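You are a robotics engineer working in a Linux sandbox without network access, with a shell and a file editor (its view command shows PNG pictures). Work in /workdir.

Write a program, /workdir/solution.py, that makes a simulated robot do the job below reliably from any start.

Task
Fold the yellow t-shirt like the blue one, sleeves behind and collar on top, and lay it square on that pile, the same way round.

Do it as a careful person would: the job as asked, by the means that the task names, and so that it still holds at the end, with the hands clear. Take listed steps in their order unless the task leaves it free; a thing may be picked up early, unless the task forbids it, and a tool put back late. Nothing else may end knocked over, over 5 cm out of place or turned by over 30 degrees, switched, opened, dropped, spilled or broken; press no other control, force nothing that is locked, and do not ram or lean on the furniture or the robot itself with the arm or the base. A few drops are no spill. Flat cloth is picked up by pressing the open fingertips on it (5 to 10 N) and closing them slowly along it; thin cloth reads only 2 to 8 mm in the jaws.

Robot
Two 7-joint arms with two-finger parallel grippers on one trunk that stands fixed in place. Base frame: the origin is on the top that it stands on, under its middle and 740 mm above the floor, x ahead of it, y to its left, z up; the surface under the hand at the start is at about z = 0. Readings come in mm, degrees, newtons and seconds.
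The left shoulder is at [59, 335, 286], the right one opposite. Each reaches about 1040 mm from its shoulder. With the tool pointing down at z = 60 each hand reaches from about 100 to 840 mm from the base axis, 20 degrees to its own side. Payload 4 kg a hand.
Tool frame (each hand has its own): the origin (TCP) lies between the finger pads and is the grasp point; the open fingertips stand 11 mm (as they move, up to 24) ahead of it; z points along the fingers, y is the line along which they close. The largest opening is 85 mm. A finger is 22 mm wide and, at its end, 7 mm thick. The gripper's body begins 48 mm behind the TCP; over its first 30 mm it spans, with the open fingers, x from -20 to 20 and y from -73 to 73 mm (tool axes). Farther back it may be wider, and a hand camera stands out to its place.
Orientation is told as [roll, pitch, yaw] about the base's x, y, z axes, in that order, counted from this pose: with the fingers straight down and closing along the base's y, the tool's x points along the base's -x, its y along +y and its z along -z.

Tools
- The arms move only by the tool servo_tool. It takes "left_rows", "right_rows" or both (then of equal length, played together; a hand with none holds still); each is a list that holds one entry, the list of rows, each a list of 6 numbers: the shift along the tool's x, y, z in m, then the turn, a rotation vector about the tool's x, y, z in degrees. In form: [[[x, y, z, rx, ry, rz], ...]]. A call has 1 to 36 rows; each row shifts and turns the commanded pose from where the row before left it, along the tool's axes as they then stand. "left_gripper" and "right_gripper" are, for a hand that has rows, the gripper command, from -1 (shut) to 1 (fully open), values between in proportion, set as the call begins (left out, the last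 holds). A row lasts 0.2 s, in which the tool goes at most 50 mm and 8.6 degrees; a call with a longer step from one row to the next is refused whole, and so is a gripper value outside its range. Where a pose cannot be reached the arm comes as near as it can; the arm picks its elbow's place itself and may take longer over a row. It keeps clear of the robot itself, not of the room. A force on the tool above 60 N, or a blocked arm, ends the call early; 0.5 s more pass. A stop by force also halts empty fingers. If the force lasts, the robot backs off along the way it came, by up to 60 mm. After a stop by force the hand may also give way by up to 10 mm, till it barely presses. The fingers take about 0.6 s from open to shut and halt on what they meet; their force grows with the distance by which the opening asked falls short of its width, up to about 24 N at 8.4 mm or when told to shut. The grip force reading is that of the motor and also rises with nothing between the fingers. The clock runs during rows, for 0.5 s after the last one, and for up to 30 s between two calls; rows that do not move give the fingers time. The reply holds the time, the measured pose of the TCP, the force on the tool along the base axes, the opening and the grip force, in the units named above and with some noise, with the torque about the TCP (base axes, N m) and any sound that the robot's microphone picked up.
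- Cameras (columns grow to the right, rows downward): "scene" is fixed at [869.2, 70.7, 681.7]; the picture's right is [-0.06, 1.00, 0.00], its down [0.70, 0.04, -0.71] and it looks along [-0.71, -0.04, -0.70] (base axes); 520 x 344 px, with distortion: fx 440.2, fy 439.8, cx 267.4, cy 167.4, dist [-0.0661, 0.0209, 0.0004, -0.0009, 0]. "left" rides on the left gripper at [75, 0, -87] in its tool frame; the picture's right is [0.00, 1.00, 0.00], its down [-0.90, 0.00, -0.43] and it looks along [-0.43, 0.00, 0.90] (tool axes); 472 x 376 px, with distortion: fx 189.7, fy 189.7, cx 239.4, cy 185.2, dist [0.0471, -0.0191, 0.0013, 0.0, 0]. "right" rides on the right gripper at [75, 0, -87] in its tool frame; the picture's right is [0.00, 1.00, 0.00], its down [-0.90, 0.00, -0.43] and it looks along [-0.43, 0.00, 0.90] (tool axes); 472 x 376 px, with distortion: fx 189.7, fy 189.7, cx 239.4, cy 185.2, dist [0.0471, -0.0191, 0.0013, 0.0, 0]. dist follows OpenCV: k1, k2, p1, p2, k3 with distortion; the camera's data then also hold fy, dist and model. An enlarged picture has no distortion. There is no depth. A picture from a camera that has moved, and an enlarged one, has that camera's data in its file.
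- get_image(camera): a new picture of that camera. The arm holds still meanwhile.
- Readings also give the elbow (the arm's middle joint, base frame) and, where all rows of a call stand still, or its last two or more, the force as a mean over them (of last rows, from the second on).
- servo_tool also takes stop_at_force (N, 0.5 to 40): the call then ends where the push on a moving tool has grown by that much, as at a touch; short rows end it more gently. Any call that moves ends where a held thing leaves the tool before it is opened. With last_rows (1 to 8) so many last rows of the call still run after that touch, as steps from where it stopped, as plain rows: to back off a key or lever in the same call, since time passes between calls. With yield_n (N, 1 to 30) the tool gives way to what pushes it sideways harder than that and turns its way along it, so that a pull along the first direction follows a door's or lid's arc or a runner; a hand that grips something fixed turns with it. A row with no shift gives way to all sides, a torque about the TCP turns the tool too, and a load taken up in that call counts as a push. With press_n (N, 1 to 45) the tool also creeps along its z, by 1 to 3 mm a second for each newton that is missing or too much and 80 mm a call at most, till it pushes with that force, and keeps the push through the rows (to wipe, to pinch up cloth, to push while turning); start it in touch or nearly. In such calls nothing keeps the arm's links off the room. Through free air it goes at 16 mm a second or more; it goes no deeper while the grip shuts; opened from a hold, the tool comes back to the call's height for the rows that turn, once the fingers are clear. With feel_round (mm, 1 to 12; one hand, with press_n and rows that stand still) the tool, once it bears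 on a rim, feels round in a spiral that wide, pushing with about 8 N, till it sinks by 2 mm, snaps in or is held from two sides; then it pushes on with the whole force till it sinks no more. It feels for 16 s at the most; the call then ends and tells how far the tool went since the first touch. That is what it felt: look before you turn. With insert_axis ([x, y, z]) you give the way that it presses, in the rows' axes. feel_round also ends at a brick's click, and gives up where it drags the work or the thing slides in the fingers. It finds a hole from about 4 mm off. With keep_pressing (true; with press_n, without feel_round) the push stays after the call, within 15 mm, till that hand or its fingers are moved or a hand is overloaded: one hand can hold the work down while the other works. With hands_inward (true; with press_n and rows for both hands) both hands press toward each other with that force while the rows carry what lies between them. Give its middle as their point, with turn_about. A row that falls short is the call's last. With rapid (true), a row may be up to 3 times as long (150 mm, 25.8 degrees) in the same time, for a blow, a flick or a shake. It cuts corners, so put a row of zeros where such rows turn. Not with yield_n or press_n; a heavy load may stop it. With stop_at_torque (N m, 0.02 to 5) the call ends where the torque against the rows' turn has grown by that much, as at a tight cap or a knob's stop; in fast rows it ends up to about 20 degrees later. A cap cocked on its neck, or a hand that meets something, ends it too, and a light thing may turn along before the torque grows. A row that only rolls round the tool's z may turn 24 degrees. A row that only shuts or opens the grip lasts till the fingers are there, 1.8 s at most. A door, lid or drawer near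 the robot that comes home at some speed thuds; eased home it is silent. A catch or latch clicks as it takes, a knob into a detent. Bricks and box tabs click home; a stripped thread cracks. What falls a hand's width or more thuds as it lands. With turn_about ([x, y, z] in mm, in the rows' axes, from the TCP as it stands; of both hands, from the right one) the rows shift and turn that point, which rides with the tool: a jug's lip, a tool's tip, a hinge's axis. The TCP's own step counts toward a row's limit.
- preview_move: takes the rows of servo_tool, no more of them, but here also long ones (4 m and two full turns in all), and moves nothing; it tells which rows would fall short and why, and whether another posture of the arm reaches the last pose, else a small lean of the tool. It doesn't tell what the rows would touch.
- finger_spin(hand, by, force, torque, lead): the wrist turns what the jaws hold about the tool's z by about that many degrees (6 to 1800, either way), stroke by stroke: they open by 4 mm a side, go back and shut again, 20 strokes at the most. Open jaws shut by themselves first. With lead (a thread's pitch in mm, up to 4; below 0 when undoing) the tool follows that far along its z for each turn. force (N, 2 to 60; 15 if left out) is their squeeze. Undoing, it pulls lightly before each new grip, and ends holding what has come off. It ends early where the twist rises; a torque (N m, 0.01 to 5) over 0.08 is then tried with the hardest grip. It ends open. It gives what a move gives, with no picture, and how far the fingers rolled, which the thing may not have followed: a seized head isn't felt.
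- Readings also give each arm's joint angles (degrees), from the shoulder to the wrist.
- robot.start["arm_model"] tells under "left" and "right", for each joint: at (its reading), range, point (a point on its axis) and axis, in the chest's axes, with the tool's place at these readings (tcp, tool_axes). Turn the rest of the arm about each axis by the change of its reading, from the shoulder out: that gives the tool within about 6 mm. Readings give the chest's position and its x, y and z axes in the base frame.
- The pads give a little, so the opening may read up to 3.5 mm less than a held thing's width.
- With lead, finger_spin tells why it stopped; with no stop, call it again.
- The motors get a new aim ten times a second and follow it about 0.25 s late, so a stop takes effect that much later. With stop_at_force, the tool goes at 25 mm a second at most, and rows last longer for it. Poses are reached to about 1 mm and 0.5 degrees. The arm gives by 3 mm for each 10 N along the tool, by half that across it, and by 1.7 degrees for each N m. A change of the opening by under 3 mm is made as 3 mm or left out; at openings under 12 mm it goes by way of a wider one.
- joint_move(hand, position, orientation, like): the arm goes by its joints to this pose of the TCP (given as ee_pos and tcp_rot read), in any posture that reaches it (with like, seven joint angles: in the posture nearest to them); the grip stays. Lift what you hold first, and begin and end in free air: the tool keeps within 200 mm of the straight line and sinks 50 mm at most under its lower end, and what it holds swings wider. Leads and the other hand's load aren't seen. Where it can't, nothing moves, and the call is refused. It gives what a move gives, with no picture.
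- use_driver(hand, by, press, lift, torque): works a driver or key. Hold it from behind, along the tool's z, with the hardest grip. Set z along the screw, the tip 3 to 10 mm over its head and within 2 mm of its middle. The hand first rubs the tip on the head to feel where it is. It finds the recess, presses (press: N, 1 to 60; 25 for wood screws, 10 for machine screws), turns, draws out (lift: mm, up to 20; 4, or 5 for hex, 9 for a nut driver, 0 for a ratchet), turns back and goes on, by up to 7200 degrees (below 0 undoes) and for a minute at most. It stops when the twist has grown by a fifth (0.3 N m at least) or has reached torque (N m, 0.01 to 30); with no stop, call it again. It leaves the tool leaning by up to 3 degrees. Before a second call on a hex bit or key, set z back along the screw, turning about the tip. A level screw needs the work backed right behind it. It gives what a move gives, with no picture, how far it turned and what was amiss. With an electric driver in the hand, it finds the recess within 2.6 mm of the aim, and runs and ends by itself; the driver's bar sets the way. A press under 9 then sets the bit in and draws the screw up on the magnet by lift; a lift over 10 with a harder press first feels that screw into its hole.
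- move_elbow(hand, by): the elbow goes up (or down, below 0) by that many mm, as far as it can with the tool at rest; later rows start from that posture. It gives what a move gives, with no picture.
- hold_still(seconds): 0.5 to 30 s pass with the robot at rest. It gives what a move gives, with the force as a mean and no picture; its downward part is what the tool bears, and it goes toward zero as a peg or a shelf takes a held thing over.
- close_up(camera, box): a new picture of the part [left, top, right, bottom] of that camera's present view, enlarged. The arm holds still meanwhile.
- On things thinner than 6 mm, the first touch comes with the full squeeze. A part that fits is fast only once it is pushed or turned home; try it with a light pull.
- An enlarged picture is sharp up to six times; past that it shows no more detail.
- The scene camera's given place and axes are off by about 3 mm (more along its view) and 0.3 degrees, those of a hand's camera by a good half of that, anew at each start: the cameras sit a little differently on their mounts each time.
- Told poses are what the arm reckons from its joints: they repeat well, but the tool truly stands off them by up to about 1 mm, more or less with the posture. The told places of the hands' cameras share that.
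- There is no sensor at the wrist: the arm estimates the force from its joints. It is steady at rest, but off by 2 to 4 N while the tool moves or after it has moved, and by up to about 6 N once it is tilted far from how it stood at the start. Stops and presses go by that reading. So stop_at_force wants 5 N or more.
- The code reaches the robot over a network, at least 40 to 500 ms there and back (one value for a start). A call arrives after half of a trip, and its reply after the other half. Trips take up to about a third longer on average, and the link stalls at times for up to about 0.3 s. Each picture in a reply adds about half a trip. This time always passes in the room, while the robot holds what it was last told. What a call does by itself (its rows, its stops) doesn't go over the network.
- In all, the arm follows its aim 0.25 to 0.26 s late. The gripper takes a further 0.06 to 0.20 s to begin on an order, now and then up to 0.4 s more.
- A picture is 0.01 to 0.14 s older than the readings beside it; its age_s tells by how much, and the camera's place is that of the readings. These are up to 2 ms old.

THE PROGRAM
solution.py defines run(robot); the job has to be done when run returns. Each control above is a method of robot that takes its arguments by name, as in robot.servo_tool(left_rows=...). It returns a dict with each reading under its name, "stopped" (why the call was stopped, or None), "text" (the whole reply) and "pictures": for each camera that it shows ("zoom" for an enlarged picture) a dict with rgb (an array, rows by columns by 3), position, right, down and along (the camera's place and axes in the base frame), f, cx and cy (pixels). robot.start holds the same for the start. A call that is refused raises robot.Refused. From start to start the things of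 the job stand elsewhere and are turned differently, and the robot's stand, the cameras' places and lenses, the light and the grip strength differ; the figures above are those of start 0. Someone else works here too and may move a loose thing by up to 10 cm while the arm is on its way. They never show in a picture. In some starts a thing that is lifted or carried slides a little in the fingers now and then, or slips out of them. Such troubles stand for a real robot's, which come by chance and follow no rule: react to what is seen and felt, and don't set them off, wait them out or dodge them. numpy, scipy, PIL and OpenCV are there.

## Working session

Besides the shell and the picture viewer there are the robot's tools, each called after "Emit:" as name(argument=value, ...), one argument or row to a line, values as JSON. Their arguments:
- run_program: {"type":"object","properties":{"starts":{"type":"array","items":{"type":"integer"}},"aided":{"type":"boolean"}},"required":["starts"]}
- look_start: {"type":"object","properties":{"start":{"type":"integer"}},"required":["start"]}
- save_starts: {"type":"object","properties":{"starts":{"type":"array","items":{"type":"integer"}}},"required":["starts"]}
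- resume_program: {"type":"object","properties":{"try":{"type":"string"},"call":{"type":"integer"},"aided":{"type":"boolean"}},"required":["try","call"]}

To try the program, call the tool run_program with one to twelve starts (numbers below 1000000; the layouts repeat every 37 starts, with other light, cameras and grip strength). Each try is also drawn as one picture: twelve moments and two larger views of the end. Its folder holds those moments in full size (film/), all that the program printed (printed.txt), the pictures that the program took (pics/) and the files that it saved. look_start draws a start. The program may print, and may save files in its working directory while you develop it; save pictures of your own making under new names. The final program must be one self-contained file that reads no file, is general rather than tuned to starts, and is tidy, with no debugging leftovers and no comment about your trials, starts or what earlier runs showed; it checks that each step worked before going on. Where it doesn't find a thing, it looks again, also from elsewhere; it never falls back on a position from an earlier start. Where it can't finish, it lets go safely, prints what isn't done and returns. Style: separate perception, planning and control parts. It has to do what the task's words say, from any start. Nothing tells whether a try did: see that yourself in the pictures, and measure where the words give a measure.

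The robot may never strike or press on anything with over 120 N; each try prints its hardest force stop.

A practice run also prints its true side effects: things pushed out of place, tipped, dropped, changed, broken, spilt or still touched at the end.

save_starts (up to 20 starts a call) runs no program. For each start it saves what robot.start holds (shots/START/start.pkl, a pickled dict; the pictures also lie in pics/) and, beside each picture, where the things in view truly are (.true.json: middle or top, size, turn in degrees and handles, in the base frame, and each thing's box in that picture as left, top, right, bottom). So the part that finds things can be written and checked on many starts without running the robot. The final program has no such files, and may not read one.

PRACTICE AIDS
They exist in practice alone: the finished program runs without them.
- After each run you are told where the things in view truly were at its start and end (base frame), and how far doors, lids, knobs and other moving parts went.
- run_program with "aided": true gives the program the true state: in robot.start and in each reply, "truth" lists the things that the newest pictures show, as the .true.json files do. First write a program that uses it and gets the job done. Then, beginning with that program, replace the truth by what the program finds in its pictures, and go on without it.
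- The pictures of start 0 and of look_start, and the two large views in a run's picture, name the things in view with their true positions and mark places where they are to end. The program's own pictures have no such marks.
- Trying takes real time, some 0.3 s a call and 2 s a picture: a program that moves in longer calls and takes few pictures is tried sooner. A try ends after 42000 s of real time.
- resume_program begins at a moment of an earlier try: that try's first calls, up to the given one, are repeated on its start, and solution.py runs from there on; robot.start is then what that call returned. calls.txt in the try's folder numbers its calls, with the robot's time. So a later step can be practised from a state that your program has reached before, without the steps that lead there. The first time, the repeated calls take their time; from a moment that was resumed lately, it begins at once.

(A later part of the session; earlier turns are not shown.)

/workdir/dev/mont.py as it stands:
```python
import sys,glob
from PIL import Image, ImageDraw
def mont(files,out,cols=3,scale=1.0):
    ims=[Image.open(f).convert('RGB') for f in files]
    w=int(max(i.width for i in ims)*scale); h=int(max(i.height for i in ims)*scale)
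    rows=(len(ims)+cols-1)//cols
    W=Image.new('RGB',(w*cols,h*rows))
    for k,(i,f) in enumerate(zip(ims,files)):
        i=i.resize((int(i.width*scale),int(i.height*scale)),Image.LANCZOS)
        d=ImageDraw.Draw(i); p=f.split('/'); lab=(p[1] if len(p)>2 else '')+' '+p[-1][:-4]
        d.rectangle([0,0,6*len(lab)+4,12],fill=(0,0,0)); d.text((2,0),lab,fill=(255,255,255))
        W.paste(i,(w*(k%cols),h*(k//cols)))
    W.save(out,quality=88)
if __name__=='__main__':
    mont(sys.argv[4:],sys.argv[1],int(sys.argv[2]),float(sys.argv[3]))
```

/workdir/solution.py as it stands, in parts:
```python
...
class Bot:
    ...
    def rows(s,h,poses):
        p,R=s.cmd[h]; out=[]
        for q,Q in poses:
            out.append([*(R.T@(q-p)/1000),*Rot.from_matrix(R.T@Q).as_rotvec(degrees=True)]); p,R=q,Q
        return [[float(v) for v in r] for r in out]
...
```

```bash
cd /workdir; cat > dev/base.py <<'E'
import time, json, pickle
import numpy as np, cv2
from scipy.spatial.transform import Rotation as Rot
R0=np.diag([-1.,1.,-1.]); RD=np.diag([1.,-1.,-1.])
SH={'left':np.array([59.,335.]),'right':np.array([59.,-335.])}
HANDS=('left','right')
def rpy2R(r): return Rot.from_euler('xyz',r,degrees=True).as_matrix()@R0
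def toR(q):
    return Rot.from_rotvec([q[5],-q[4],0],degrees=True).as_matrix()@Rot.from_euler('z',q[3],degrees=True).as_matrix()@RD
def toQ(h,p,R,j7):
    z=R[:,2]; a=np.degrees(np.arccos(np.clip(-z[2],-1,1))); n=np.hypot(z[0],z[1]); l=z[:2]/n*a if n>1e-6 else np.zeros(2)
    x=Rot.from_rotvec([l[1],-l[0],0],degrees=True).as_matrix().T@R[:,0]; psi=np.degrees(np.arctan2(x[1],x[0]))
    d=p[:2]-SH[h]; az=np.degrees(np.arctan2(d[1],d[0])); g=az+(-j7 if h=='left' else j7)
    psi+=360*round((g-psi)/360)
    return np.array([*p,psi,*l])
class Bot:
    def __init__(s,robot):
        s.r=robot; s.last=robot.start; s.n=0
        s.cmd={h:s.pose(h) for h in HANDS}
    def pose(s,h): return toQ(h,np.array(s.last[h+'_ee_pos'],float),rpy2R(s.last[h+'_tcp_rot']),s.last[h+'_joint angles'][6])
    def call(s,name,**k):
        t=time.time(); o=getattr(s.r,name)(**k); s.n+=1
        if 'left_ee_pos' in o:
            s.last=o
            print('#',s.n,name,'%.1fs'%(time.time()-t),'clock',o.get('clock'),'rows',len(k.get('left_rows',k.get('right_rows',[[]]))[0]),'stop',o.get('stopped'),*[ f"{h[0]} {np.round(s.pose(h)).astype(int).tolist()} z{o[h+'_ee_pos'][2]} F{o[h+'_ft_force']} w{o[h+'_width']} g{o[h+'_grasp_force']}" for h in HANDS if h+'_rows' in k or name!='servo_tool'])
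            ex=[l for l in o['text'].split('\n') if not l.startswith(('left_','right_','chest','clock','left joints','right joints'))]
            if ex: print('    TEXT',ex)
        else: print('#',s.n,name,'%.1fs'%(time.time()-t),k.get('camera'))
        return o
    def go(s,*ways,grip={},rapid=False,**k):
        """ways: dicts with left/right 6-vectors and step / n"""
        hs=[h for h in HANDS if any(h in w for w in ways)]; cur={h:s.cmd[h].copy() for h in hs}; P={h:[] for h in hs}
        for w in ways:
            T={h:np.array(w.get(h,cur[h]),float) for h in hs}; N=w.get('n',1)
            for h in hs:
                d=T[h]-cur[h]; N=max(N,int(np.ceil(np.linalg.norm(d[:3])/w.get('step',100 if rapid else 48))),int(np.ceil(np.linalg.norm(d[3:])/w.get('turn',20 if rapid else 7.5))))
            for h in hs: P[h]+=[cur[h]+(T[h]-cur[h])*(i+1)/N for i in range(N)]
            cur=T
        if rapid: k['rapid']=True
        for a in range(0,len(P[hs[0]]),36):
            kw=dict(k)
            for h in hs:
                q=s.cmd[h]; rows=[]
                for t in P[h][a:a+36]:
                    R=toR(q); rows.append([float(v) for v in(*(R.T@(t[:3]-q[:3])/1000),*Rot.from_matrix(R.T@toR(t)).as_rotvec(degrees=True))]); q=t
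                kw[h+'_rows']=[rows]
                if h in grip: kw[h+'_gripper']=float(np.clip(grip[h]/42.5-1,-1,1))
            o=s.call('servo_tool',**kw)
            for h in hs:
                s.cmd[h]=P[h][a:a+36][-1]
                if o['stopped'] or 'press_n' in k or np.linalg.norm(s.cmd[h][:3]-s.pose(h)[:3])>10: s.cmd[h]=s.pose(h)
            if o['stopped']: break
        return o
    def at(s,h,**k):
        q=s.cmd[h].copy()
        for n,v in k.items():
            if n[0]=='d': q[['x','y','z','psi','lx','ly'].index(n[1:])]+=v
            else: q[['x','y','z','psi','lx','ly'].index(n)]=v
        return q
    def both(s,**k):
        o={n:k.pop(n) for n in('step','n','turn') if n in k}
        return dict({h:s.at(h,**k) for h in HANDS},**o)
    def pic(s,c):
        o=s.call('get_image',camera=c); p=o['pictures'][c]; p['truth']=o.get('truth'); return p
    def zoom(s,c,box):
        return s.call('close_up',camera=c,box=[int(v) for v in box])['pictures']['zoom']
def thing(truth,n): return next((t for t in truth or [] if n in t['name']),None)
def Y(b,src=None):
    t=thing((src or b.last).get('truth'),'yellow'); print('   Y',t and {k:t[k] for k in t if k not in('name','corners','box')}); return t
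def G(w): return {'left':w,'right':w}
def key(robot): return round(float(robot.start['pictures']['scene']['position'][0]))
E
cat > dev/e3.py <<'E'
def pinch(b,mode):
    if mode=='fast':
        b.go(b.both(n=2),grip=G(0))
    elif mode=='steps':
        for w in(22,0): b.go(b.both(n=1),grip=G(w))
    else:
        b.go(b.both(n=1),grip=G(0),press_n=7)
def run(robot):
    b=Bot(robot)
    mode,z0,away={1251:('fast',23,False),912:('press',25,True),921:('fast',25,False)}[key(robot)]
    print(mode,z0,away,b.cmd)
    b.go(dict(left=[422,180,200,90,0,-8],right=[488,-100,200,-90,0,8]),rapid=True,grip=G(34))
    b.go(dict(left=[422,136,60,90,0,-8],right=[488,-62,60,-90,0,8]),dict(left=[422,134,z0+2,90,0,-8],right=[488,-60,z0+1,-90,0,8],step=20))
    pinch(b,mode)
    x0=170 if away else 600
    b.go(b.both(dz=100),dict(left=[420,215,420,90,0,-20],right=[420,-215,420,-90,0,20],step=80),rapid=True);Y(b)
    b.pic('scene')
    b.go(dict(left=[420,245,420,90,0,-20],right=[420,-245,420,-90,0,20],step=15));Y(b)
    b.pic('scene');b.pic('left')
    x1=560 if away else 260
    b.go(dict(left=[x0,150,400,90,0,-20],right=[x0,-330,400,-90,0,20],step=60),dict(left=[x0,150,330,90,0,-20],right=[x0,-330,330,-90,0,20],step=60),
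         dict(left=[x1,150,40,90,0,-10],right=[x1,-330,40,-90,0,10],step=48),rapid=True);Y(b)
    b.go(b.both(n=1),b.both(dz=60),dict(left=[380,250,380,0,0,0],right=[380,-90,450,0,20,0]),rapid=True,grip=G(40))
    t=Y(b,b.pic('right')); b.pic('scene')
    c=sorted(t['own_corners'][:2],key=lambda p:-p[1]); c=np.array(c)
    mid=np.array(t['centre']); d=(c[0]-c[1])[:2]; d/=np.linalg.norm(d); psi=np.degrees(np.arctan2(d[1],d[0]))
    n=np.array([-d[1],d[0]]); n*=np.sign(n@(mid[:2]-c[0][:2]))
    pl=c[0][:2]-d*18+n*12; pr=c[1][:2]+d*18+n*12
    b.go(dict(left=[*pl,90,psi,0,0],right=[*pr,90,psi-180,0,0]),b.both(n=0) and dict(left=[*pl,45,psi,0,0],right=[*pr,45,psi-180,0,0]),dict(left=[*pl,z0,psi,0,0],right=[*pr,z0,psi-180,0,0],step=15),rapid=True,grip=G(34))
    pinch(b,mode)
    b.go(b.both(dz=100),dict(left=[420,60,490,90,15,0],right=[420,-220,490,-90,15,0],step=70),rapid=True);Y(b)
    b.pic('scene');b.pic('left')
    b.go(dict(left=[170,60,480,90,0,0],right=[170,-220,480,-90,0,0],step=60),dict(left=[200,60,380,90,0,0],right=[200,-220,380,-90,0,0],step=50),dict(left=[620,60,35,90,0,0],right=[620,-220,35,-90,0,0],step=48),rapid=True);Y(b)
    b.go(b.both(n=1),b.both(dz=60),dict(left=[380,250,380,0,0,0],right=[380,-90,450,0,20,0]),rapid=True,grip=G(40))
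    t=Y(b,b.pic('right')); b.pic('scene')
E
cat dev/base.py dev/e3.py > solution.py
```

```text
(no output)
```

Emit:
run_program(
  starts=[37,111,222],
  aided=true,
)

```text
start 37: the program ran to its end; ended at 46 s after 21 calls; force stops 0; side effects: none; picture: runs/007_start37/film.png
truly, at the start (base frame, mm): yellow t-shirt middle [473.0, 36.0, 31.0], its own corners (two of the hem, then the upper outer ends) [[505.0, 41.0, 2.0], [478.0, 53.0, 1.0], [419.0, 128.0, 1.0], [476.0, -69.0, 2.0]], the middle of its top edge [427.0, 11.0, 2.0], 21% lying open; folded blue t-shirt middle [540.0, 350.0, 31.0], turned 64.0 degrees; folded red t-shirt middle [536.0, 356.0, 10.0], turned 61.0 degrees
truly, at the end (base frame, mm): yellow t-shirt middle [424.0, -74.0, 5.0], its own corners (two of the hem, then the upper outer ends) [[642.0, -233.0, 8.0], [644.0, 77.0, 2.0], [343.0, 100.0, 4.0], [346.0, -227.0, 1.0]], the middle of its top edge [224.0, -80.0, 2.0], 91% lying open; folded blue t-shirt middle [540.0, 350.0, 31.0], turned 64.0 degrees; folded red t-shirt middle [536.0, 356.0, 10.0], turned 61.0 degrees
3, -1.6] w6.7 g6.0 r [284, -330, 61, -90, 0, 11] z60.8 F[-0.6, 3.6, 0.7] w4.1 g8.9
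    TEXT ['right hand out of reach, approached as far as the arm can: row 16 (row 16: joint 4 at its end (1 is at the shoulder); short by 32.0 mm and 1.0 degrees)']
   Y {'centre': [344.0, -66.0, 13.0], 'top_z': 52.0, 'own_corners': [[545.0, -194.0, 2.0], [509.0, 102.0, 2.0], [262.0, 142.0, 13.0], [283.0, -336.0, 35.0]], 'lies_open': 0.64, 'neck': [357.0, -88.0, 4.0]}
# 10 servo_tool 15.3s clock 28.5 rows 7 stop None l [380, 250, 380, 0, 0, 0] z379.7 F[1.3, 0.2, -0.9] w40.0 g0.2 r [380, -91, 451, 0, 20, 0] z450.9 F[-0.4, -0.6, -0.5] w40.0 g0.0
# 11 get_image 0.6s right
   Y {'centre': [337.0, -35.0, 8.0], 'top_z': 33.0, 'own_corners': [[517.0, -195.0, 2.0], [517.0, 111.0, 2.0], [265.0, 154.0, 10.0], [265.0, -270.0, 8.0]], 'lies_open': 0.65, 'neck': [357.0, -61.0, 2.0]}
# 12 get_image 0.8s scene
# 13 servo_tool 5.5s clock 32.0 rows 8 stop None l [506, 93, 25, 90, 0, 0] z25.2 F[0.1, 0.9, 3.8] w33.9 g0.4 r [507, -179, 24, -90, 0, 0] z24.5 F[-1.3, -0.4, 2.9] w33.9 g0.0
# 14 servo_tool 22.0s clock 34.1 rows 2 stop None l [506, 93, 26, 90, 0, 0] z26.1 F[-1.7, 0.0, 6.0] w3.5 g30.3 r [506, -178, 26, -90, 0, 0] z25.6 F[-2.4, -0.5, 4.8] w2.3 g31.0
# 15 servo_tool 18.4s clock 36.3 rows 7 stop None l [420, 60, 490, 90, 15, 0] z489.5 F[-3.0, -0.8, 0.0] w3.2 g30.7 r [419, -221, 491, -90, 15, 0] z490.8 F[-0.3, 1.1, -0.8] w2.3 g31.4
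   Y {'centre': [434.0, -72.0, 266.0], 'top_z': 491.0, 'own_corners': [[425.0, -235.0, 469.0], [427.0, 78.0, 468.0], [437.0, 120.0, 142.0], [475.0, -264.0, 135.0]], 'lies_open': 0.14, 'neck': [461.0, -76.0, 66.0]}
# 16 get_image 2.3s scene
# 17 get_image 2.8s left
# 18 servo_tool 36.5s clock 41.8 rows 20 stop None l [620, 60, 34, 90, 0, 0] z34.0 F[-0.2, 2.2, -0.5] w3.2 g30.4 r [622, -222, 36, -90, 0, 0] z35.7 F[-1.0, 0.4, -1.4] w2.3 g31.0
   Y {'centre': [424.0, -74.0, 6.0], 'top_z': 36.0, 'own_corners': [[623.0, -236.0, 13.0], [621.0, 79.0, 12.0], [343.0, 100.0, 4.0], [346.0, -227.0, 1.0]], 'lies_open': 0.87, 'neck': [224.0, -80.0, 2.0]}
# 19 servo_tool 13.2s clock 45.6 rows 7 stop None l [381, 250, 379, 0, 0, 0] z379.1 F[0.9, 1.8, 0.0] w40.3 g0.0 r [381, -91, 449, 0, 20, 0] z448.8 F[0.4, -3.1, -1.0] w40.3 g0.0
# 20 get_image 0.6s right
   Y {'centre': [424.0, -74.0, 5.0], 'top_z': 32.0, 'own_corners': [[642.0, -233.0, 8.0], [644.0, 77.0, 2.0], [343.0, 100.0, 4.0], [346.0, -227.0, 1.0]], 'lies_open': 0.91, 'neck': [224.0, -80.0, 2.0]}
# 21 get_image 0.5s scene

start 111: the program ran to its end; ended at 40 s after 21 calls; force stops 0; side effects: none; picture: runs/007_start111/film.png
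truly, at the start (base frame, mm): yellow t-shirt middle [473.0, 36.0, 31.0], its own corners (two of the hem, then the upper outer ends) [[505.0, 40.0, 2.0], [478.0, 53.0, 1.0], [419.0, 128.0, 1.0], [476.0, -69.0, 2.0]], the middle of its top edge [427.0, 11.0, 2.0], 21% lying open; folded blue t-shirt middle [540.0, 350.0, 31.0], turned 64.0 degrees; folded red t-shirt middle [536.0, 356.0, 10.0], turned 61.0 degrees
truly, at the end (base frame, mm): yellow t-shirt middle [427.0, -72.0, 5.0], its own corners (two of the hem, then the upper outer ends) [[646.0, -225.0, 17.0], [634.0, 64.0, 10.0], [317.0, 149.0, 8.0], [309.0, -256.0, 1.0]], the middle of its top edge [233.0, -85.0, 2.0], 92% lying open; folded blue t-shirt middle [540.0, 350.0, 31.0], turned 64.0 degrees; folded red t-shirt middle [536.0, 356.0, 10.0], turned 61.0 degrees
: [417.0, -1.0, 299.0]}
# 7 get_image 2.8s scene
# 8 get_image 3.7s left
# 9 servo_tool 55.1s clock 18.6 rows 18 stop None l [560, 148, 37, 90, -1, -10] z36.6 F[-0.6, -1.6, 1.0] w6.1 g24.2 r [561, -328, 36, -90, -1, 10] z36.3 F[0.1, 1.7, 0.9] w3.0 g32.9
   Y {'centre': [487.0, -65.0, 8.0], 'top_z': 32.0, 'own_corners': [[290.0, -189.0, 3.0], [327.0, 110.0, 9.0], [561.0, 139.0, 9.0], [560.0, -332.0, 10.0]], 'lies_open': 0.62, 'neck': [458.0, -89.0, 6.0]}
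# 10 servo_tool 16.4s clock 21.6 rows 7 stop None l [381, 248, 377, 0, 0, 0] z377.2 F[1.3, 0.0, -0.8] w39.9 g0.1 r [382, -89, 449, 0, 20, 0] z448.9 F[0.5, -0.3, 0.6] w40.3 g0.1
# 11 get_image 0.6s right
   Y {'centre': [491.0, -43.0, 6.0], 'top_z': 29.0, 'own_corners': [[306.0, -191.0, 2.0], [318.0, 119.0, 9.0], [554.0, 146.0, 7.0], [580.0, -291.0, 3.0]], 'lies_open': 0.65, 'neck': [457.0, -70.0, 6.0]}
# 12 get_image 0.5s scene
# 13 servo_tool 5.9s clock 25.2 rows 8 stop None l [330, 100, 25, 88, 0, 0] z24.8 F[-0.1, 1.0, 8.3] w35.0 g0.6 r [319, -175, 25, -92, 0, 0] z25.1 F[0.7, -1.2, 4.4] w34.6 g0.0
# 14 servo_tool 11.6s clock 26.6 rows 1 stop None l [331, 100, 26, 88, 0, 0] z26.4 F[1.7, 1.4, 8.5] w2.7 g32.4 r [320, -174, 26, -92, 0, 0] z26.3 F[1.5, -2.1, 6.8] w2.7 g33.2
# 15 servo_tool 22.7s clock 29.2 rows 7 stop None l [422, 59, 486, 90, 14, 0] z485.6 F[1.7, 0.1, -1.5] w2.7 g32.7 r [423, -219, 487, -90, 14, 0] z486.8 F[1.0, -0.3, -0.3] w2.7 g32.9
   Y {'centre': [444.0, -73.0, 262.0], 'top_z': 484.0, 'own_corners': [[428.0, -234.0, 464.0], [424.0, 66.0, 472.0], [432.0, 121.0, 143.0], [446.0, -243.0, 125.0]], 'lies_open': 0.18, 'neck': [471.0, -82.0, 68.0]}
# 16 get_image 2.2s scene
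# 17 get_image 3.0s left
# 18 servo_tool 51.3s clock 35.7 rows 20 stop None l [618, 60, 29, 90, 0, 0] z28.9 F[-0.6, 0.3, -0.2] w2.7 g32.7 r [619, -218, 29, -90, 0, 0] z29.4 F[0.6, -0.7, 2.6] w2.7 g32.8
   Y {'centre': [426.0, -73.0, 5.0], 'top_z': 27.0, 'own_corners': [[618.0, -232.0, 5.0], [617.0, 66.0, 15.0], [317.0, 149.0, 8.0], [309.0, -257.0, 1.0]], 'lies_open': 0.86, 'neck': [233.0, -85.0, 2.0]}
# 19 servo_tool 15.2s clock 39.7 rows 7 stop None l [382, 248, 376, 0, -1, 0] z376.2 F[0.1, 0.5, 0.6] w39.5 g0.1 r [384, -90, 447, 0, 19, 0] z447.1 F[0.7, -1.0, 0.9] w39.5 g0.1
# 20 get_image 0.6s right
   Y {'centre': [427.0, -72.0, 5.0], 'top_z': 27.0, 'own_corners': [[646.0, -225.0, 17.0], [634.0, 64.0, 10.0], [317.0, 149.0, 8.0], [309.0, -256.0, 1.0]], 'lies_open': 0.92, 'neck': [233.0, -85.0, 2.0]}
# 21 get_image 0.5s scene

start 222: the program ran to its end; ended at 54 s after 21 calls; force stops 0; side effects: none; picture: runs/007_start222/film.png
truly, at the start (base frame, mm): yellow t-shirt middle [473.0, 36.0, 31.0], its own corners (two of the hem, then the upper outer ends) [[505.0, 40.0, 2.0], [478.0, 53.0, 1.0], [419.0, 128.0, 1.0], [476.0, -69.0, 2.0]], the middle of its top edge [427.0, 11.0, 2.0], 21% lying open; folded blue t-shirt middle [540.0, 350.0, 31.0], turned 64.0 degrees; folded red t-shirt middle [536.0, 356.0, 10.0], turned 61.0 degrees
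truly, at the end (base frame, mm): yellow t-shirt middle [421.0, -74.0, 5.0], its own corners (two of the hem, then the upper outer ends) [[645.0, -235.0, 2.0], [640.0, 78.0, 2.0], [331.0, 86.0, 1.0], [340.0, -212.0, 1.0]], the middle of its top edge [222.0, -81.0, 4.0], 90% lying open; folded blue t-shirt middle [540.0, 350.0, 31.0], turned 64.0 degrees; folded red t-shirt middle [536.0, 356.0, 10.0], turned 61.0 degrees
F[-2.0, -3.4, -0.1] w7.2 g7.1 r [282, -330, 59, -90, 0, 11] z59.3 F[0.2, 3.8, 1.7] w3.2 g39.9
    TEXT ['right hand out of reach, approached as far as the arm can: row 16 (row 16: joint 4 at its end (1 is at the shoulder); short by 31.0 mm and 1.0 degrees)']
   Y {'centre': [340.0, -66.0, 13.0], 'top_z': 50.0, 'own_corners': [[540.0, -195.0, 2.0], [506.0, 98.0, 4.0], [261.0, 141.0, 12.0], [281.0, -331.0, 36.0]], 'lies_open': 0.63, 'neck': [349.0, -89.0, 2.0]}
# 10 servo_tool 17.2s clock 29.7 rows 7 stop None l [379, 250, 380, 0, 0, 0] z380.4 F[-3.2, -0.2, -2.7] w40.0 g0.0 r [382, -92, 452, 0, 20, 0] z451.6 F[1.9, -0.3, 1.4] w40.3 g0.1
# 11 get_image 0.7s right
   Y {'centre': [334.0, -34.0, 8.0], 'top_z': 29.0, 'own_corners': [[512.0, -197.0, 2.0], [518.0, 106.0, 4.0], [279.0, 159.0, 2.0], [255.0, -264.0, 5.0]], 'lies_open': 0.65, 'neck': [360.0, -59.0, 2.0]}
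# 12 get_image 0.8s scene
# 13 servo_tool 5.1s clock 34.0 rows 8 stop None l [506, 89, 25, 89, 0, 0] z25.4 F[-1.0, 0.3, 2.2] w34.0 g0.7 r [503, -180, 26, -91, 0, 0] z25.6 F[-0.4, 0.5, 5.1] w34.4 g0.1
# 14 servo_tool 50.5s clock 40.0 rows 2 stop None l [505, 88, 26, 89, 0, 0] z26.4 F[-0.8, 0.3, 2.8] w4.9 g6.2 r [503, -180, 27, -91, 0, 0] z27.0 F[0.1, 1.3, 5.2] w3.2 g39.8
# 15 servo_tool 20.7s clock 42.6 rows 7 stop None l [420, 60, 490, 90, 15, 0] z490.0 F[-1.5, -0.1, -2.4] w4.9 g4.9 r [421, -222, 491, -90, 15, 0] z490.9 F[-0.6, 2.0, 1.3] w2.9 g40.5
   Y {'centre': [427.0, -72.0, 263.0], 'top_z': 486.0, 'own_corners': [[428.0, -239.0, 468.0], [428.0, 77.0, 469.0], [403.0, 109.0, 130.0], [453.0, -259.0, 131.0]], 'lies_open': 0.13, 'neck': [454.0, -73.0, 62.0]}
# 16 get_image 3.6s scene
# 17 get_image 5.0s left
# 18 servo_tool 40.6s clock 48.8 rows 20 stop None l [620, 61, 34, 90, 0, 0] z33.8 F[-1.8, -0.3, 0.2] w4.9 g4.7 r [622, -222, 35, -90, 0, 0] z34.8 F[0.3, 1.4, 0.7] w2.9 g39.7
   Y {'centre': [421.0, -74.0, 5.0], 'top_z': 33.0, 'own_corners': [[623.0, -239.0, 11.0], [622.0, 77.0, 11.0], [331.0, 86.0, 1.0], [340.0, -212.0, 1.0]], 'lies_open': 0.87, 'neck': [222.0, -81.0, 4.0]}
# 19 servo_tool 13.1s clock 52.8 rows 7 stop None l [380, 251, 379, 0, 0, 0] z378.9 F[-1.0, 0.3, -1.0] w39.6 g0.0 r [384, -92, 450, 0, 20, 0] z450.0 F[0.1, -0.2, 1.7] w40.0 g0.1
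# 20 get_image 0.6s right
   Y {'centre': [421.0, -74.0, 5.0], 'top_z': 32.0, 'own_corners': [[645.0, -235.0, 2.0], [640.0, 78.0, 2.0], [331.0, 86.0, 1.0], [340.0, -212.0, 1.0]], 'lies_open': 0.9, 'neck': [222.0, -81.0, 4.0]}
# 21 get_image 0.7s scene
```

```bash
cd /workdir; ls runs; for d in runs/*_start{37,111,222}; do echo $d; cut -c1-330 $d/printed.txt; done
```

```text
002_start1
004_start0
005_start0
007_start111
007_start222
007_start37
runs/007_start37
fast 23 False {'left': array([ 429.3,  164.2,  298.7, -180. ,    0. ,    0. ]), 'right': array([ 437.3, -140.6,  279.8,  180.1,    0. ,    0. ])}
# 1 servo_tool 3.8s clock 4.7 rows 14 stop None l [422, 180, 200, 90, 0, -8] z200.1 F[-0.4, -0.7, -1.5] w34.5 g0.1 r [488, -100, 201, -90, 0, 8] z200.6 F[-0.8, 0.1, -1.1] w34.5 g0.0
# 2 servo_tool 10.9s clock 7.4 rows 6 stop None l [422, 134, 26, 90, 0, -8] z25.7 F[0.6, 0.1, 2.4] w34.8 g0.8 r [488, -60, 25, -90, 0, 8] z25.2 F[-1.2, 1.5, 3.2] w34.5 g0.0
# 3 servo_tool 93.8s clock 13.3 rows 2 stop None l [422, 134, 27, 90, 0, -8] z26.7 F[-0.6, 0.2, 4.1] w7.2 g7.2 r [489, -61, 26, -90, 0, 8] z25.8 F[0.2, 0.4, 4.4] w4.1 g9.5
# 4 servo_tool 22.4s clock 15.4 rows 6 stop None l [420, 214, 419, 90, 0, -20] z419.4 F[0.7, -1.8, -0.8] w6.7 g6.4 r [419, -215, 420, -90, 0, 20] z419.9 F[-2.1, 1.5, -1.4] w4.1 g9.1
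   Y {'centre': [415.0, 28.0, 304.0], 'top_z': 415.0, 'own_corners': [[375.0, -74.0, 99.0], [418.0, 206.0, 159.0], [422.0, 202.0, 394.0], [419.0, -218.0, 394.0]], 'lies_open': 0.16, 'neck': [400.0, 1.0, 267.0]}
# 5 get_image 2.6s scene
# 6 servo_tool 11.8s clock 16.8 rows 2 stop None l [420, 244, 420, 90, 0, -20] z419.5 F[0.0, -3.8, -2.4] w6.7 g5.9 r [420, -244, 420, -90, 0, 20] z419.7 F[-0.8, 4.8, -3.1] w4.1 g10.0
   Y {'centre': [425.0, 25.0, 324.0], 'top_z': 416.0, 'own_corners': [[434.0, -90.0, 122.0], [445.0, 186.0, 160.0], [422.0, 231.0, 394.0], [419.0, -246.0, 394.0]], 'lies_open': 0.14, 'neck': [409.0, 1.0, 296.0]}
# 7 get_image 2.6s scene
# 8 get_image 4.0s left
# 9 servo_tool 76.2s clock 25.1 rows 16 stop None l [260, 150, 40, 90, 0, -10] z40.1 F[1.0, -3.3, -1.6] w6.7 g6.0 r [284, -330, 61, -90, 0, 11] z60.8 F[-0.6, 3.6, 0.7] w4.1 g8.9
    TEXT ['right hand out of reach, approached as far as the arm can: row 16 (row 16: joint 4 at its end (1 is at the shoulder); short by 32.0 mm and 1.0 degrees)']
   Y {'centre': [344.0, -66.0, 13.0], 'top_z': 52.0, 'own_corners': [[545.0, -194.0, 2.0], [509.0, 102.0, 2.0], [262.0, 142.0, 13.0], [283.0, -336.0, 35.0]], 'lies_open': 0.64, 'neck': [357.0, -88.0, 4.0]}
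# 10 servo_tool 15.3s clock 28.5 rows 7 stop None l [380, 250, 380, 0, 0, 0] z379.7 F[1.3, 0.2, -0.9] w40.0 g0.2 r [380, -91, 451, 0, 20, 0] z450.9 F[-0.4, -0.6, -0.5] w40.0 g0.0
# 11 get_image 0.6s right
   Y {'centre': [337.0, -35.0, 8.0], 'top_z': 33.0, 'own_corners': [[517.0, -195.0, 2.0], [517.0, 111.0, 2.0], [265.0, 154.0, 10.0], [265.0, -270.0, 8.0]], 'lies_open': 0.65, 'neck': [357.0, -61.0, 2.0]}
# 12 get_image 0.8s scene
# 13 servo_tool 5.5s clock 32.0 rows 8 stop None l [506, 93, 25, 90, 0, 0] z25.2 F[0.1, 0.9, 3.8] w33.9 g0.4 r [507, -179, 24, -90, 0, 0] z24.5 F[-1.3, -0.4, 2.9] w33.9 g0.0
# 14 servo_tool 22.0s clock 34.1 rows 2 stop None l [506, 93, 26, 90, 0, 0] z26.1 F[-1.7, 0.0, 6.0] w3.5 g30.3 r [506, -178, 26, -90, 0, 0] z25.6 F[-2.4, -0.5, 4.8] w2.3 g31.0
# 15 servo_tool 18.4s clock 36.3 rows 7 stop None l [420, 60, 490, 90, 15, 0] z489.5 F[-3.0, -0.8, 0.0] w3.2 g30.7 r [419, -221, 491, -90, 15, 0] z490.8 F[-0.3, 1.1, -0.8] w2.3 g31.4
   Y {'centre': [434.0, -72.0, 266.0], 'top_z': 491.0, 'own_corners': [[425.0, -235.0, 469.0], [427.0, 78.0, 468.0], [437.0, 120.0, 142.0], [475.0, -264.0, 135.0]], 'lies_open': 0.14, 'neck': [461.0, -76.0, 66.0]}
# 16 get_image 2.3s scene
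# 17 get_image 2.8s left
# 18 servo_tool 36.5s clock 41.8 rows 20 stop None l [620, 60, 34, 90, 0, 0] z34.0 F[-0.2, 2.2, -0.5] w3.2 g30.4 r [622, -222, 36, -90, 0, 0] z35.7 F[-1.0, 0.4, -1.4] w2.3 g31.0
   Y {'centre': [424.0, -74.0, 6.0], 'top_z': 36.0, 'own_corners': [[623.0, -236.0, 13.0], [621.0, 79.0, 12.0], [343.0, 100.0, 4.0], [346.0, -227.0, 1.0]], 'lies_open': 0.87, 'neck': [224.0, -80.0, 2.0]}
# 19 servo_tool 13.2s clock 45.6 rows 7 stop None l [381, 250, 379, 0, 0, 0] z379.1 F[0.9, 1.8, 0.0] w40.3 g0.0 r [381, -91, 449, 0, 20, 0] z448.8 F[0.4, -3.1, -1.0] w40.3 g0.0
# 20 get_image 0.6s right
   Y {'centre': [424.0, -74.0, 5.0], 'top_z': 32.0, 'own_corners': [[642.0, -233.0, 8.0], [644.0, 77.0, 2.0], [343.0, 100.0, 4.0], [346.0, -227.0, 1.0]], 'lies_open': 0.91, 'neck': [224.0, -80.0, 2.0]}
# 21 get_image 0.5s scene
runs/007_start111
press 25 True {'left': array([ 4.812e+02,  2.533e+02,  3.252e+02, -1.800e+02,  2.000e-01,
        0.000e+00]), 'right': array([ 428.1, -168.1,  358.6,  179.9,    0. ,    0. ])}
# 1 servo_tool 3.8s clock 4.7 rows 14 stop None l [421, 180, 200, 90, 0, -8] z200.4 F[1.1, 0.9, 1.9] w34.6 g0.1 r [488, -100, 200, -90, 0, 8] z200.1 F[0.9, -0.2, 0.3] w34.6 g0.0
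# 2 servo_tool 13.3s clock 7.2 rows 6 stop None l [422, 134, 27, 90, 0, -8] z27.0 F[-0.6, 0.8, 2.7] w34.6 g0.1 r [488, -60, 26, -90, 0, 8] z26.1 F[1.5, 0.0, 5.3] w34.6 g0.4
# 3 servo_tool 46.5s clock 9.5 rows 1 stop None l [422, 134, 27, 90, 0, -8] z26.8 F[0.7, 1.5, 6.9] w6.5 g25.1 r [488, -60, 27, -90, 0, 8] z26.8 F[3.5, -1.6, 6.5] w3.0 g32.8
# 4 servo_tool 26.9s clock 11.5 rows 6 stop None l [420, 212, 417, 90, 0, -19] z417.2 F[1.2, 0.3, -0.5] w6.1 g24.1 r [423, -214, 418, -90, 0, 20] z418.2 F[0.9, 0.3, 0.8] w3.0 g32.7
   Y {'centre': [416.0, 28.0, 302.0], 'top_z': 414.0, 'own_corners': [[382.0, -68.0, 94.0], [412.0, 209.0, 160.0], [422.0, 199.0, 393.0], [422.0, -214.0, 391.0]], 'lies_open': 0.16, 'neck': [399.0, 0.0, 268.0]}
# 5 get_image 2.5s scene
# 6 servo_tool 12.0s clock 12.9 rows 2 stop None l [420, 242, 418, 90, 0, -20] z417.7 F[0.9, -0.9, 0.4] w6.1 g24.1 r [422, -243, 418, -90, 0, 20] z418.4 F[1.2, 2.4, 0.8] w3.0 g33.1
   Y {'centre': [425.0, 25.0, 322.0], 'top_z': 415.0, 'own_corners': [[431.0, -88.0, 119.0], [447.0, 187.0, 158.0], [422.0, 229.0, 393.0], [421.0, -243.0, 392.0]], 'lies_open': 0.14, 'neck': [417.0, -1.0, 299.0]}
# 7 get_image 2.8s scene
# 8 get_image 3.7s left
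# 9 servo_tool 55.1s clock 18.6 rows 18 stop None l [560, 148, 37, 90, -1, -10] z36.6 F[-0.6, -1.6, 1.0] w6.1 g24.2 r [561, -328, 36, -90, -1, 10] z36.3 F[0.1, 1.7, 0.9] w3.0 g32.9
   Y {'centre': [487.0, -65.0, 8.0], 'top_z': 32.0, 'own_corners': [[290.0, -189.0, 3.0], [327.0, 110.0, 9.0], [561.0, 139.0, 9.0], [560.0, -332.0, 10.0]], 'lies_open': 0.62, 'neck': [458.0, -89.0, 6.0]}
# 10 servo_tool 16.4s clock 21.6 rows 7 stop None l [381, 248, 377, 0, 0, 0] z377.2 F[1.3, 0.0, -0.8] w39.9 g0.1 r [382, -89, 449, 0, 20, 0] z448.9 F[0.5, -0.3, 0.6] w40.3 g0.1
# 11 get_image 0.6s right
   Y {'centre': [491.0, -43.0, 6.0], 'top_z': 29.0, 'own_corners': [[306.0, -191.0, 2.0], [318.0, 119.0, 9.0], [554.0, 146.0, 7.0], [580.0, -291.0, 3.0]], 'lies_open': 0.65, 'neck': [457.0, -70.0, 6.0]}
# 12 get_image 0.5s scene
# 13 servo_tool 5.9s clock 25.2 rows 8 stop None l [330, 100, 25, 88, 0, 0] z24.8 F[-0.1, 1.0, 8.3] w35.0 g0.6 r [319, -175, 25, -92, 0, 0] z25.1 F[0.7, -1.2, 4.4] w34.6 g0.0
# 14 servo_tool 11.6s clock 26.6 rows 1 stop None l [331, 100, 26, 88, 0, 0] z26.4 F[1.7, 1.4, 8.5] w2.7 g32.4 r [320, -174, 26, -92, 0, 0] z26.3 F[1.5, -2.1, 6.8] w2.7 g33.2
# 15 servo_tool 22.7s clock 29.2 rows 7 stop None l [422, 59, 486, 90, 14, 0] z485.6 F[1.7, 0.1, -1.5] w2.7 g32.7 r [423, -219, 487, -90, 14, 0] z486.8 F[1.0, -0.3, -0.3] w2.7 g32.9
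   Y {'centre': [444.0, -73.0, 262.0], 'top_z': 484.0, 'own_corners': [[428.0, -234.0, 464.0], [424.0, 66.0, 472.0], [432.0, 121.0, 143.0], [446.0, -243.0, 125.0]], 'lies_open': 0.18, 'neck': [471.0, -82.0, 68.0]}
# 16 get_image 2.2s scene
# 17 get_image 3.0s left
# 18 servo_tool 51.3s clock 35.7 rows 20 stop None l [618, 60, 29, 90, 0, 0] z28.9 F[-0.6, 0.3, -0.2] w2.7 g32.7 r [619, -218, 29, -90, 0, 0] z29.4 F[0.6, -0.7, 2.6] w2.7 g32.8
   Y {'centre': [426.0, -73.0, 5.0], 'top_z': 27.0, 'own_corners': [[618.0, -232.0, 5.0], [617.0, 66.0, 15.0], [317.0, 149.0, 8.0], [309.0, -257.0, 1.0]], 'lies_open': 0.86, 'neck': [233.0, -85.0, 2.0]}
# 19 servo_tool 15.2s clock 39.7 rows 7 stop None l [382, 248, 376, 0, -1, 0] z376.2 F[0.1, 0.5, 0.6] w39.5 g0.1 r [384, -90, 447, 0, 19, 0] z447.1 F[0.7, -1.0, 0.9] w39.5 g0.1
# 20 get_image 0.6s right
   Y {'centre': [427.0, -72.0, 5.0], 'top_z': 27.0, 'own_corners': [[646.0, -225.0, 17.0], [634.0, 64.0, 10.0], [317.0, 149.0, 8.0], [309.0, -256.0, 1.0]], 'lies_open': 0.92, 'neck': [233.0, -85.0, 2.0]}
# 21 get_image 0.5s scene
runs/007_start222
fast 25 False {'left': array([ 4.358e+02,  1.469e+02,  2.958e+02, -1.800e+02,  1.000e-01,
        0.000e+00]), 'right': array([ 493.4, -228.8,  304. ,  179.8,    0. ,    0. ])}
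# 1 servo_tool 3.8s clock 4.7 rows 14 stop None l [422, 181, 200, 90, 0, -8] z200.3 F[-0.6, 0.3, -0.7] w34.4 g0.0 r [488, -100, 200, -90, 0, 8] z200.5 F[-0.5, 2.0, 2.9] w34.4 g0.2
# 2 servo_tool 10.7s clock 6.8 rows 6 stop None l [422, 134, 27, 90, 0, -8] z27.2 F[-0.8, -0.8, -0.9] w34.4 g0.0 r [488, -60, 27, -90, 0, 8] z26.8 F[0.3, 0.6, 6.3] w34.4 g0.5
# 3 servo_tool 95.1s clock 12.8 rows 2 stop None l [422, 135, 28, 90, 0, -8] z27.5 F[1.3, -1.5, 0.5] w7.2 g7.4 r [488, -60, 28, -90, 0, 8] z27.9 F[0.3, 1.8, 7.2] w3.2 g39.9
# 4 servo_tool 24.1s clock 15.0 rows 6 stop None l [420, 215, 420, 90, 0, -20] z419.8 F[-1.8, -1.5, -1.9] w7.2 g6.6 r [419, -214, 419, -90, 0, 20] z419.0 F[0.8, 2.4, 1.3] w3.2 g39.8
   Y {'centre': [414.0, 28.0, 303.0], 'top_z': 416.0, 'own_corners': [[379.0, -72.0, 96.0], [418.0, 207.0, 159.0], [422.0, 202.0, 393.0], [418.0, -213.0, 395.0]], 'lies_open': 0.15, 'neck': [397.0, 0.0, 268.0]}
# 5 get_image 4.8s scene
# 6 servo_tool 13.8s clock 16.9 rows 2 stop None l [420, 244, 420, 90, 0, -20] z419.5 F[-2.5, -5.6, -2.1] w7.2 g6.7 r [420, -244, 420, -90, 0, 20] z419.7 F[-0.4, 4.8, 1.7] w3.2 g39.4
   Y {'centre': [423.0, 25.0, 323.0], 'top_z': 416.0, 'own_corners': [[424.0, -91.0, 120.0], [442.0, 185.0, 158.0], [421.0, 230.0, 393.0], [419.0, -242.0, 396.0]], 'lies_open': 0.13, 'neck': [411.0, -1.0, 298.0]}
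# 7 get_image 3.9s scene
# 8 get_image 5.6s left
# 9 servo_tool 79.6s clock 26.2 rows 16 stop None l [259, 150, 41, 90, 0, -10] z40.6 F[-2.0, -3.4, -0.1] w7.2 g7.1 r [282, -330, 59, -90, 0, 11] z59.3 F[0.2, 3.8, 1.7] w3.2 g39.9
    TEXT ['right hand out of reach, approached as far as the arm can: row 16 (row 16: joint 4 at its end (1 is at the shoulder); short by 31.0 mm and 1.0 degrees)']
   Y {'centre': [340.0, -66.0, 13.0], 'top_z': 50.0, 'own_corners': [[540.0, -195.0, 2.0], [506.0, 98.0, 4.0], [261.0, 141.0, 12.0], [281.0, -331.0, 36.0]], 'lies_open': 0.63, 'neck': [349.0, -89.0, 2.0]}
# 10 servo_tool 17.2s clock 29.7 rows 7 stop None l [379, 250, 380, 0, 0, 0] z380.4 F[-3.2, -0.2, -2.7] w40.0 g0.0 r [382, -92, 452, 0, 20, 0] z451.6 F[1.9, -0.3, 1.4] w40.3 g0.1
# 11 get_image 0.7s right
   Y {'centre': [334.0, -34.0, 8.0], 'top_z': 29.0, 'own_corners': [[512.0, -197.0, 2.0], [518.0, 106.0, 4.0], [279.0, 159.0, 2.0], [255.0, -264.0, 5.0]], 'lies_open': 0.65, 'neck': [360.0, -59.0, 2.0]}
# 12 get_image 0.8s scene
# 13 servo_tool 5.1s clock 34.0 rows 8 stop None l [506, 89, 25, 89, 0, 0] z25.4 F[-1.0, 0.3, 2.2] w34.0 g0.7 r [503, -180, 26, -91, 0, 0] z25.6 F[-0.4, 0.5, 5.1] w34.4 g0.1
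# 14 servo_tool 50.5s clock 40.0 rows 2 stop None l [505, 88, 26, 89, 0, 0] z26.4 F[-0.8, 0.3, 2.8] w4.9 g6.2 r [503, -180, 27, -91, 0, 0] z27.0 F[0.1, 1.3, 5.2] w3.2 g39.8
# 15 servo_tool 20.7s clock 42.6 rows 7 stop None l [420, 60, 490, 90, 15, 0] z490.0 F[-1.5, -0.1, -2.4] w4.9 g4.9 r [421, -222, 491, -90, 15, 0] z490.9 F[-0.6, 2.0, 1.3] w2.9 g40.5
   Y {'centre': [427.0, -72.0, 263.0], 'top_z': 486.0, 'own_corners': [[428.0, -239.0, 468.0], [428.0, 77.0, 469.0], [403.0, 109.0, 130.0], [453.0, -259.0, 131.0]], 'lies_open': 0.13, 'neck': [454.0, -73.0, 62.0]}
# 16 get_image 3.6s scene
# 17 get_image 5.0s left
# 18 servo_tool 40.6s clock 48.8 rows 20 stop None l [620, 61, 34, 90, 0, 0] z33.8 F[-1.8, -0.3, 0.2] w4.9 g4.7 r [622, -222, 35, -90, 0, 0] z34.8 F[0.3, 1.4, 0.7] w2.9 g39.7
   Y {'centre': [421.0, -74.0, 5.0], 'top_z': 33.0, 'own_corners': [[623.0, -239.0, 11.0], [622.0, 77.0, 11.0], [331.0, 86.0, 1.0], [340.0, -212.0, 1.0]], 'lies_open': 0.87, 'neck': [222.0, -81.0, 4.0]}
# 19 servo_tool 13.1s clock 52.8 rows 7 stop None l [380, 251, 379, 0, 0, 0] z378.9 F[-1.0, 0.3, -1.0] w39.6 g0.0 r [384, -92, 450, 0, 20, 0] z450.0 F[0.1, -0.2, 1.7] w40.0 g0.1
# 20 get_image 0.6s right
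   Y {'centre': [421.0, -74.0, 5.0], 'top_z': 32.0, 'own_corners': [[645.0, -235.0, 2.0], [640.0, 78.0, 2.0], [331.0, 86.0, 1.0], [340.0, -212.0, 1.0]], 'lies_open': 0.9, 'neck': [222.0, -81.0, 4.0]}
# 21 get_image 0.7s scene
```

```bash
cd /workdir; python3 dev/mont.py tmp/m.jpg 3 1.0 runs/007_start37/pics/{007_scene,008_left,016_scene}.png runs/007_start{37,111,222}/pics/011_right.png runs/007_start{37,111,222}/pics/020_right.png
```

```text
Traceback (most recent call last):
  File "/workdir/dev/mont.py", line 15, in <module>
    mont(sys.argv[4:],sys.argv[1],int(sys.argv[2]),float(sys.argv[3]))
    ~~~~^^^^^^^^^^^^^^^^^^^^^^^^^^^^^^^^^^^^^^^^^^^^^^^^^^^^^^^^^^^^^^
  File "/workdir/dev/mont.py", line 4, in mont
    ims=[Image.open(f).convert('RGB') for f in files]
         ~~~~~~~~~~^^^
FileNotFoundError: [Errno 2] No such file or directory: 'runs/007_start37/pics/008_left.png'
```

View /workdir/tmp/m.jpg

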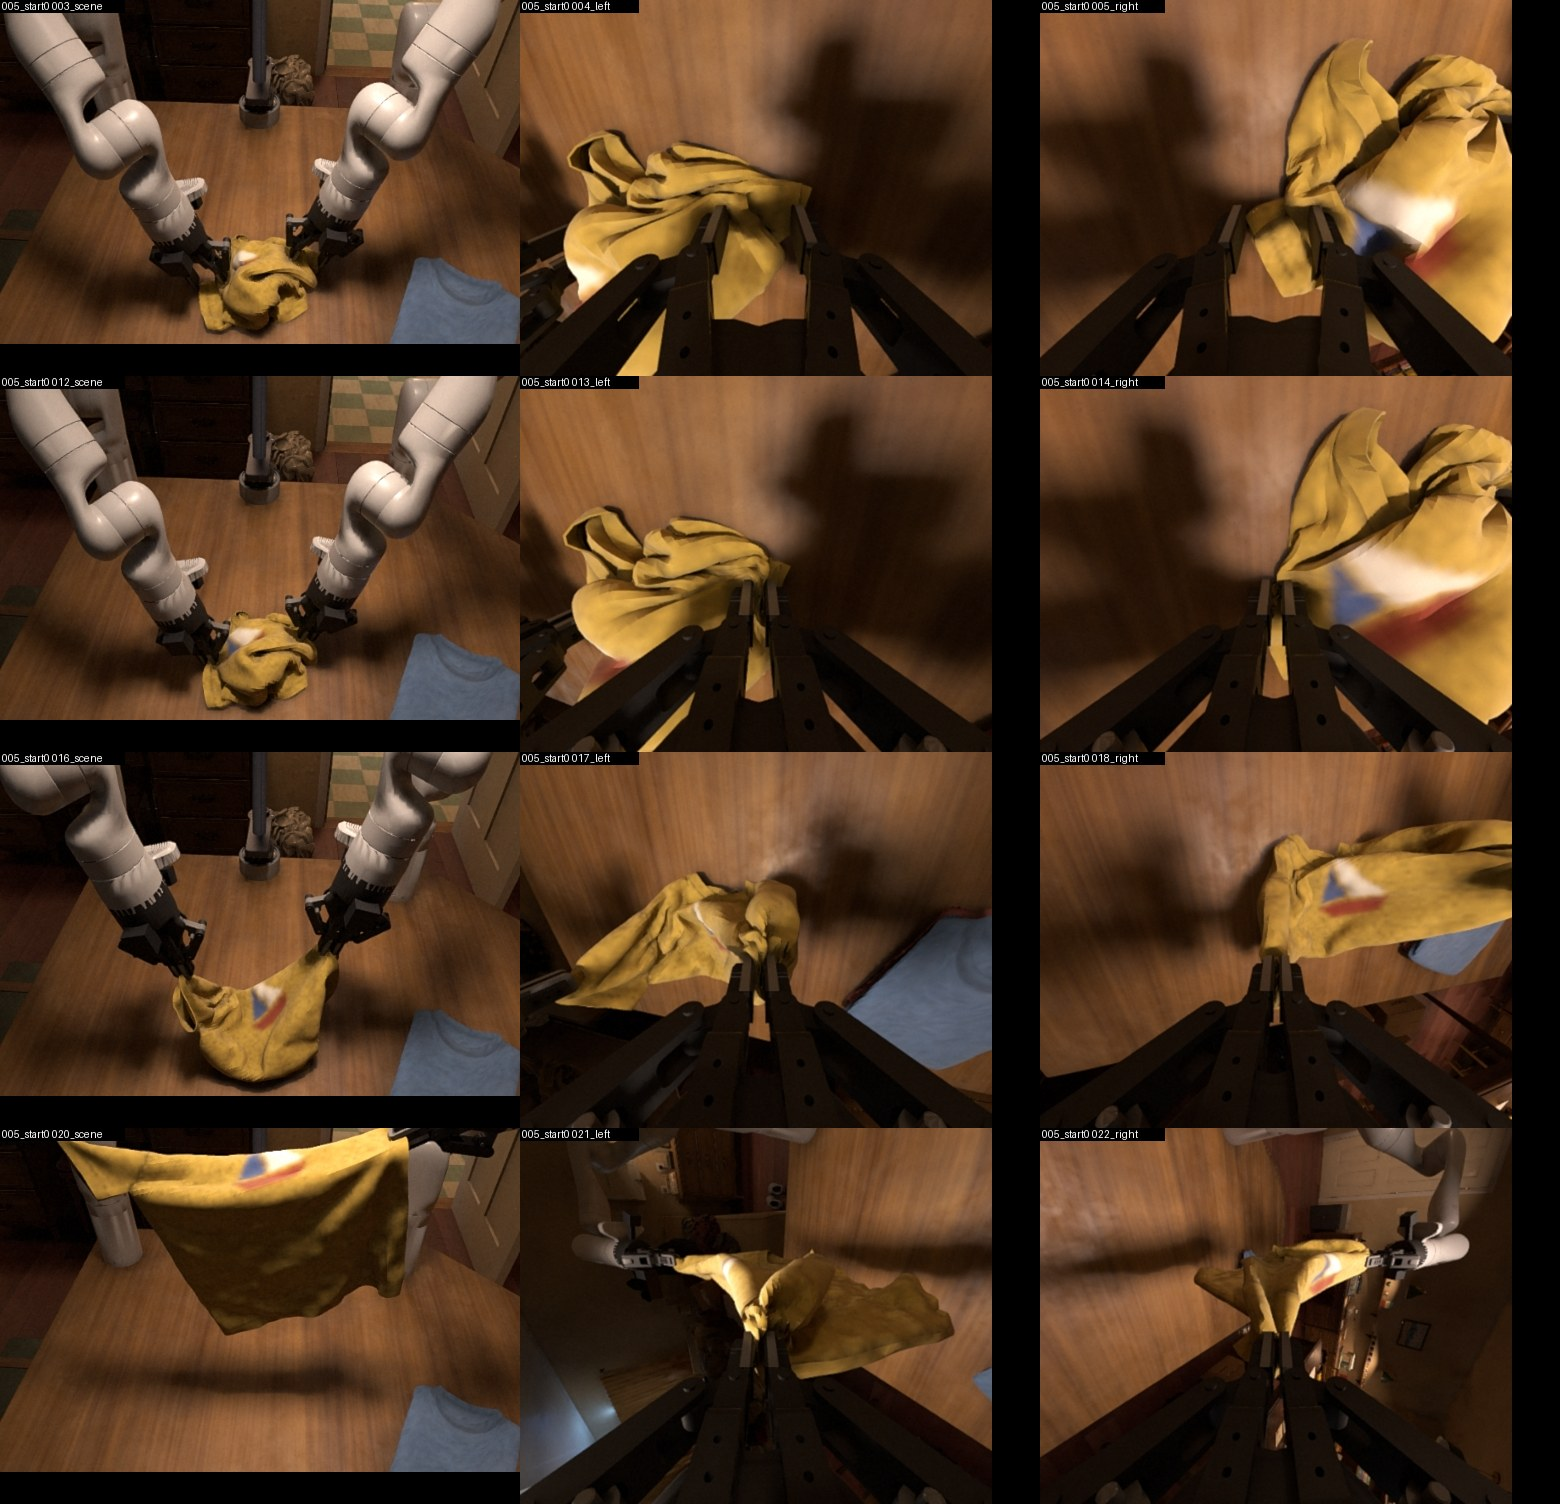

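```bash
cd /workdir; rm tmp/m.jpg; ls runs/007_start37/pics/*.png | xargs -n1 basename | tr '\n' ' '; f(){ ls runs/007_start$1/pics/*_$2.png | sed -n $3p; }; python3 dev/mont.py tmp/m.jpg 3 1.0 $(f 37 scene 3) $(f 37 left 2) $(f 37 scene 5) $(f 37 right 2) $(f 111 right 2) $(f 222 right 2) $(f 37 right 3) $(f 111 right 3) $(f 222 right 3)
```

```text
000_left.png 000_right.png 000_scene.png 007_scene.png 009_scene.png 010_left.png 014_right.png 015_scene.png 020_scene.png 021_left.png 025_right.png 026_scene.png 
```

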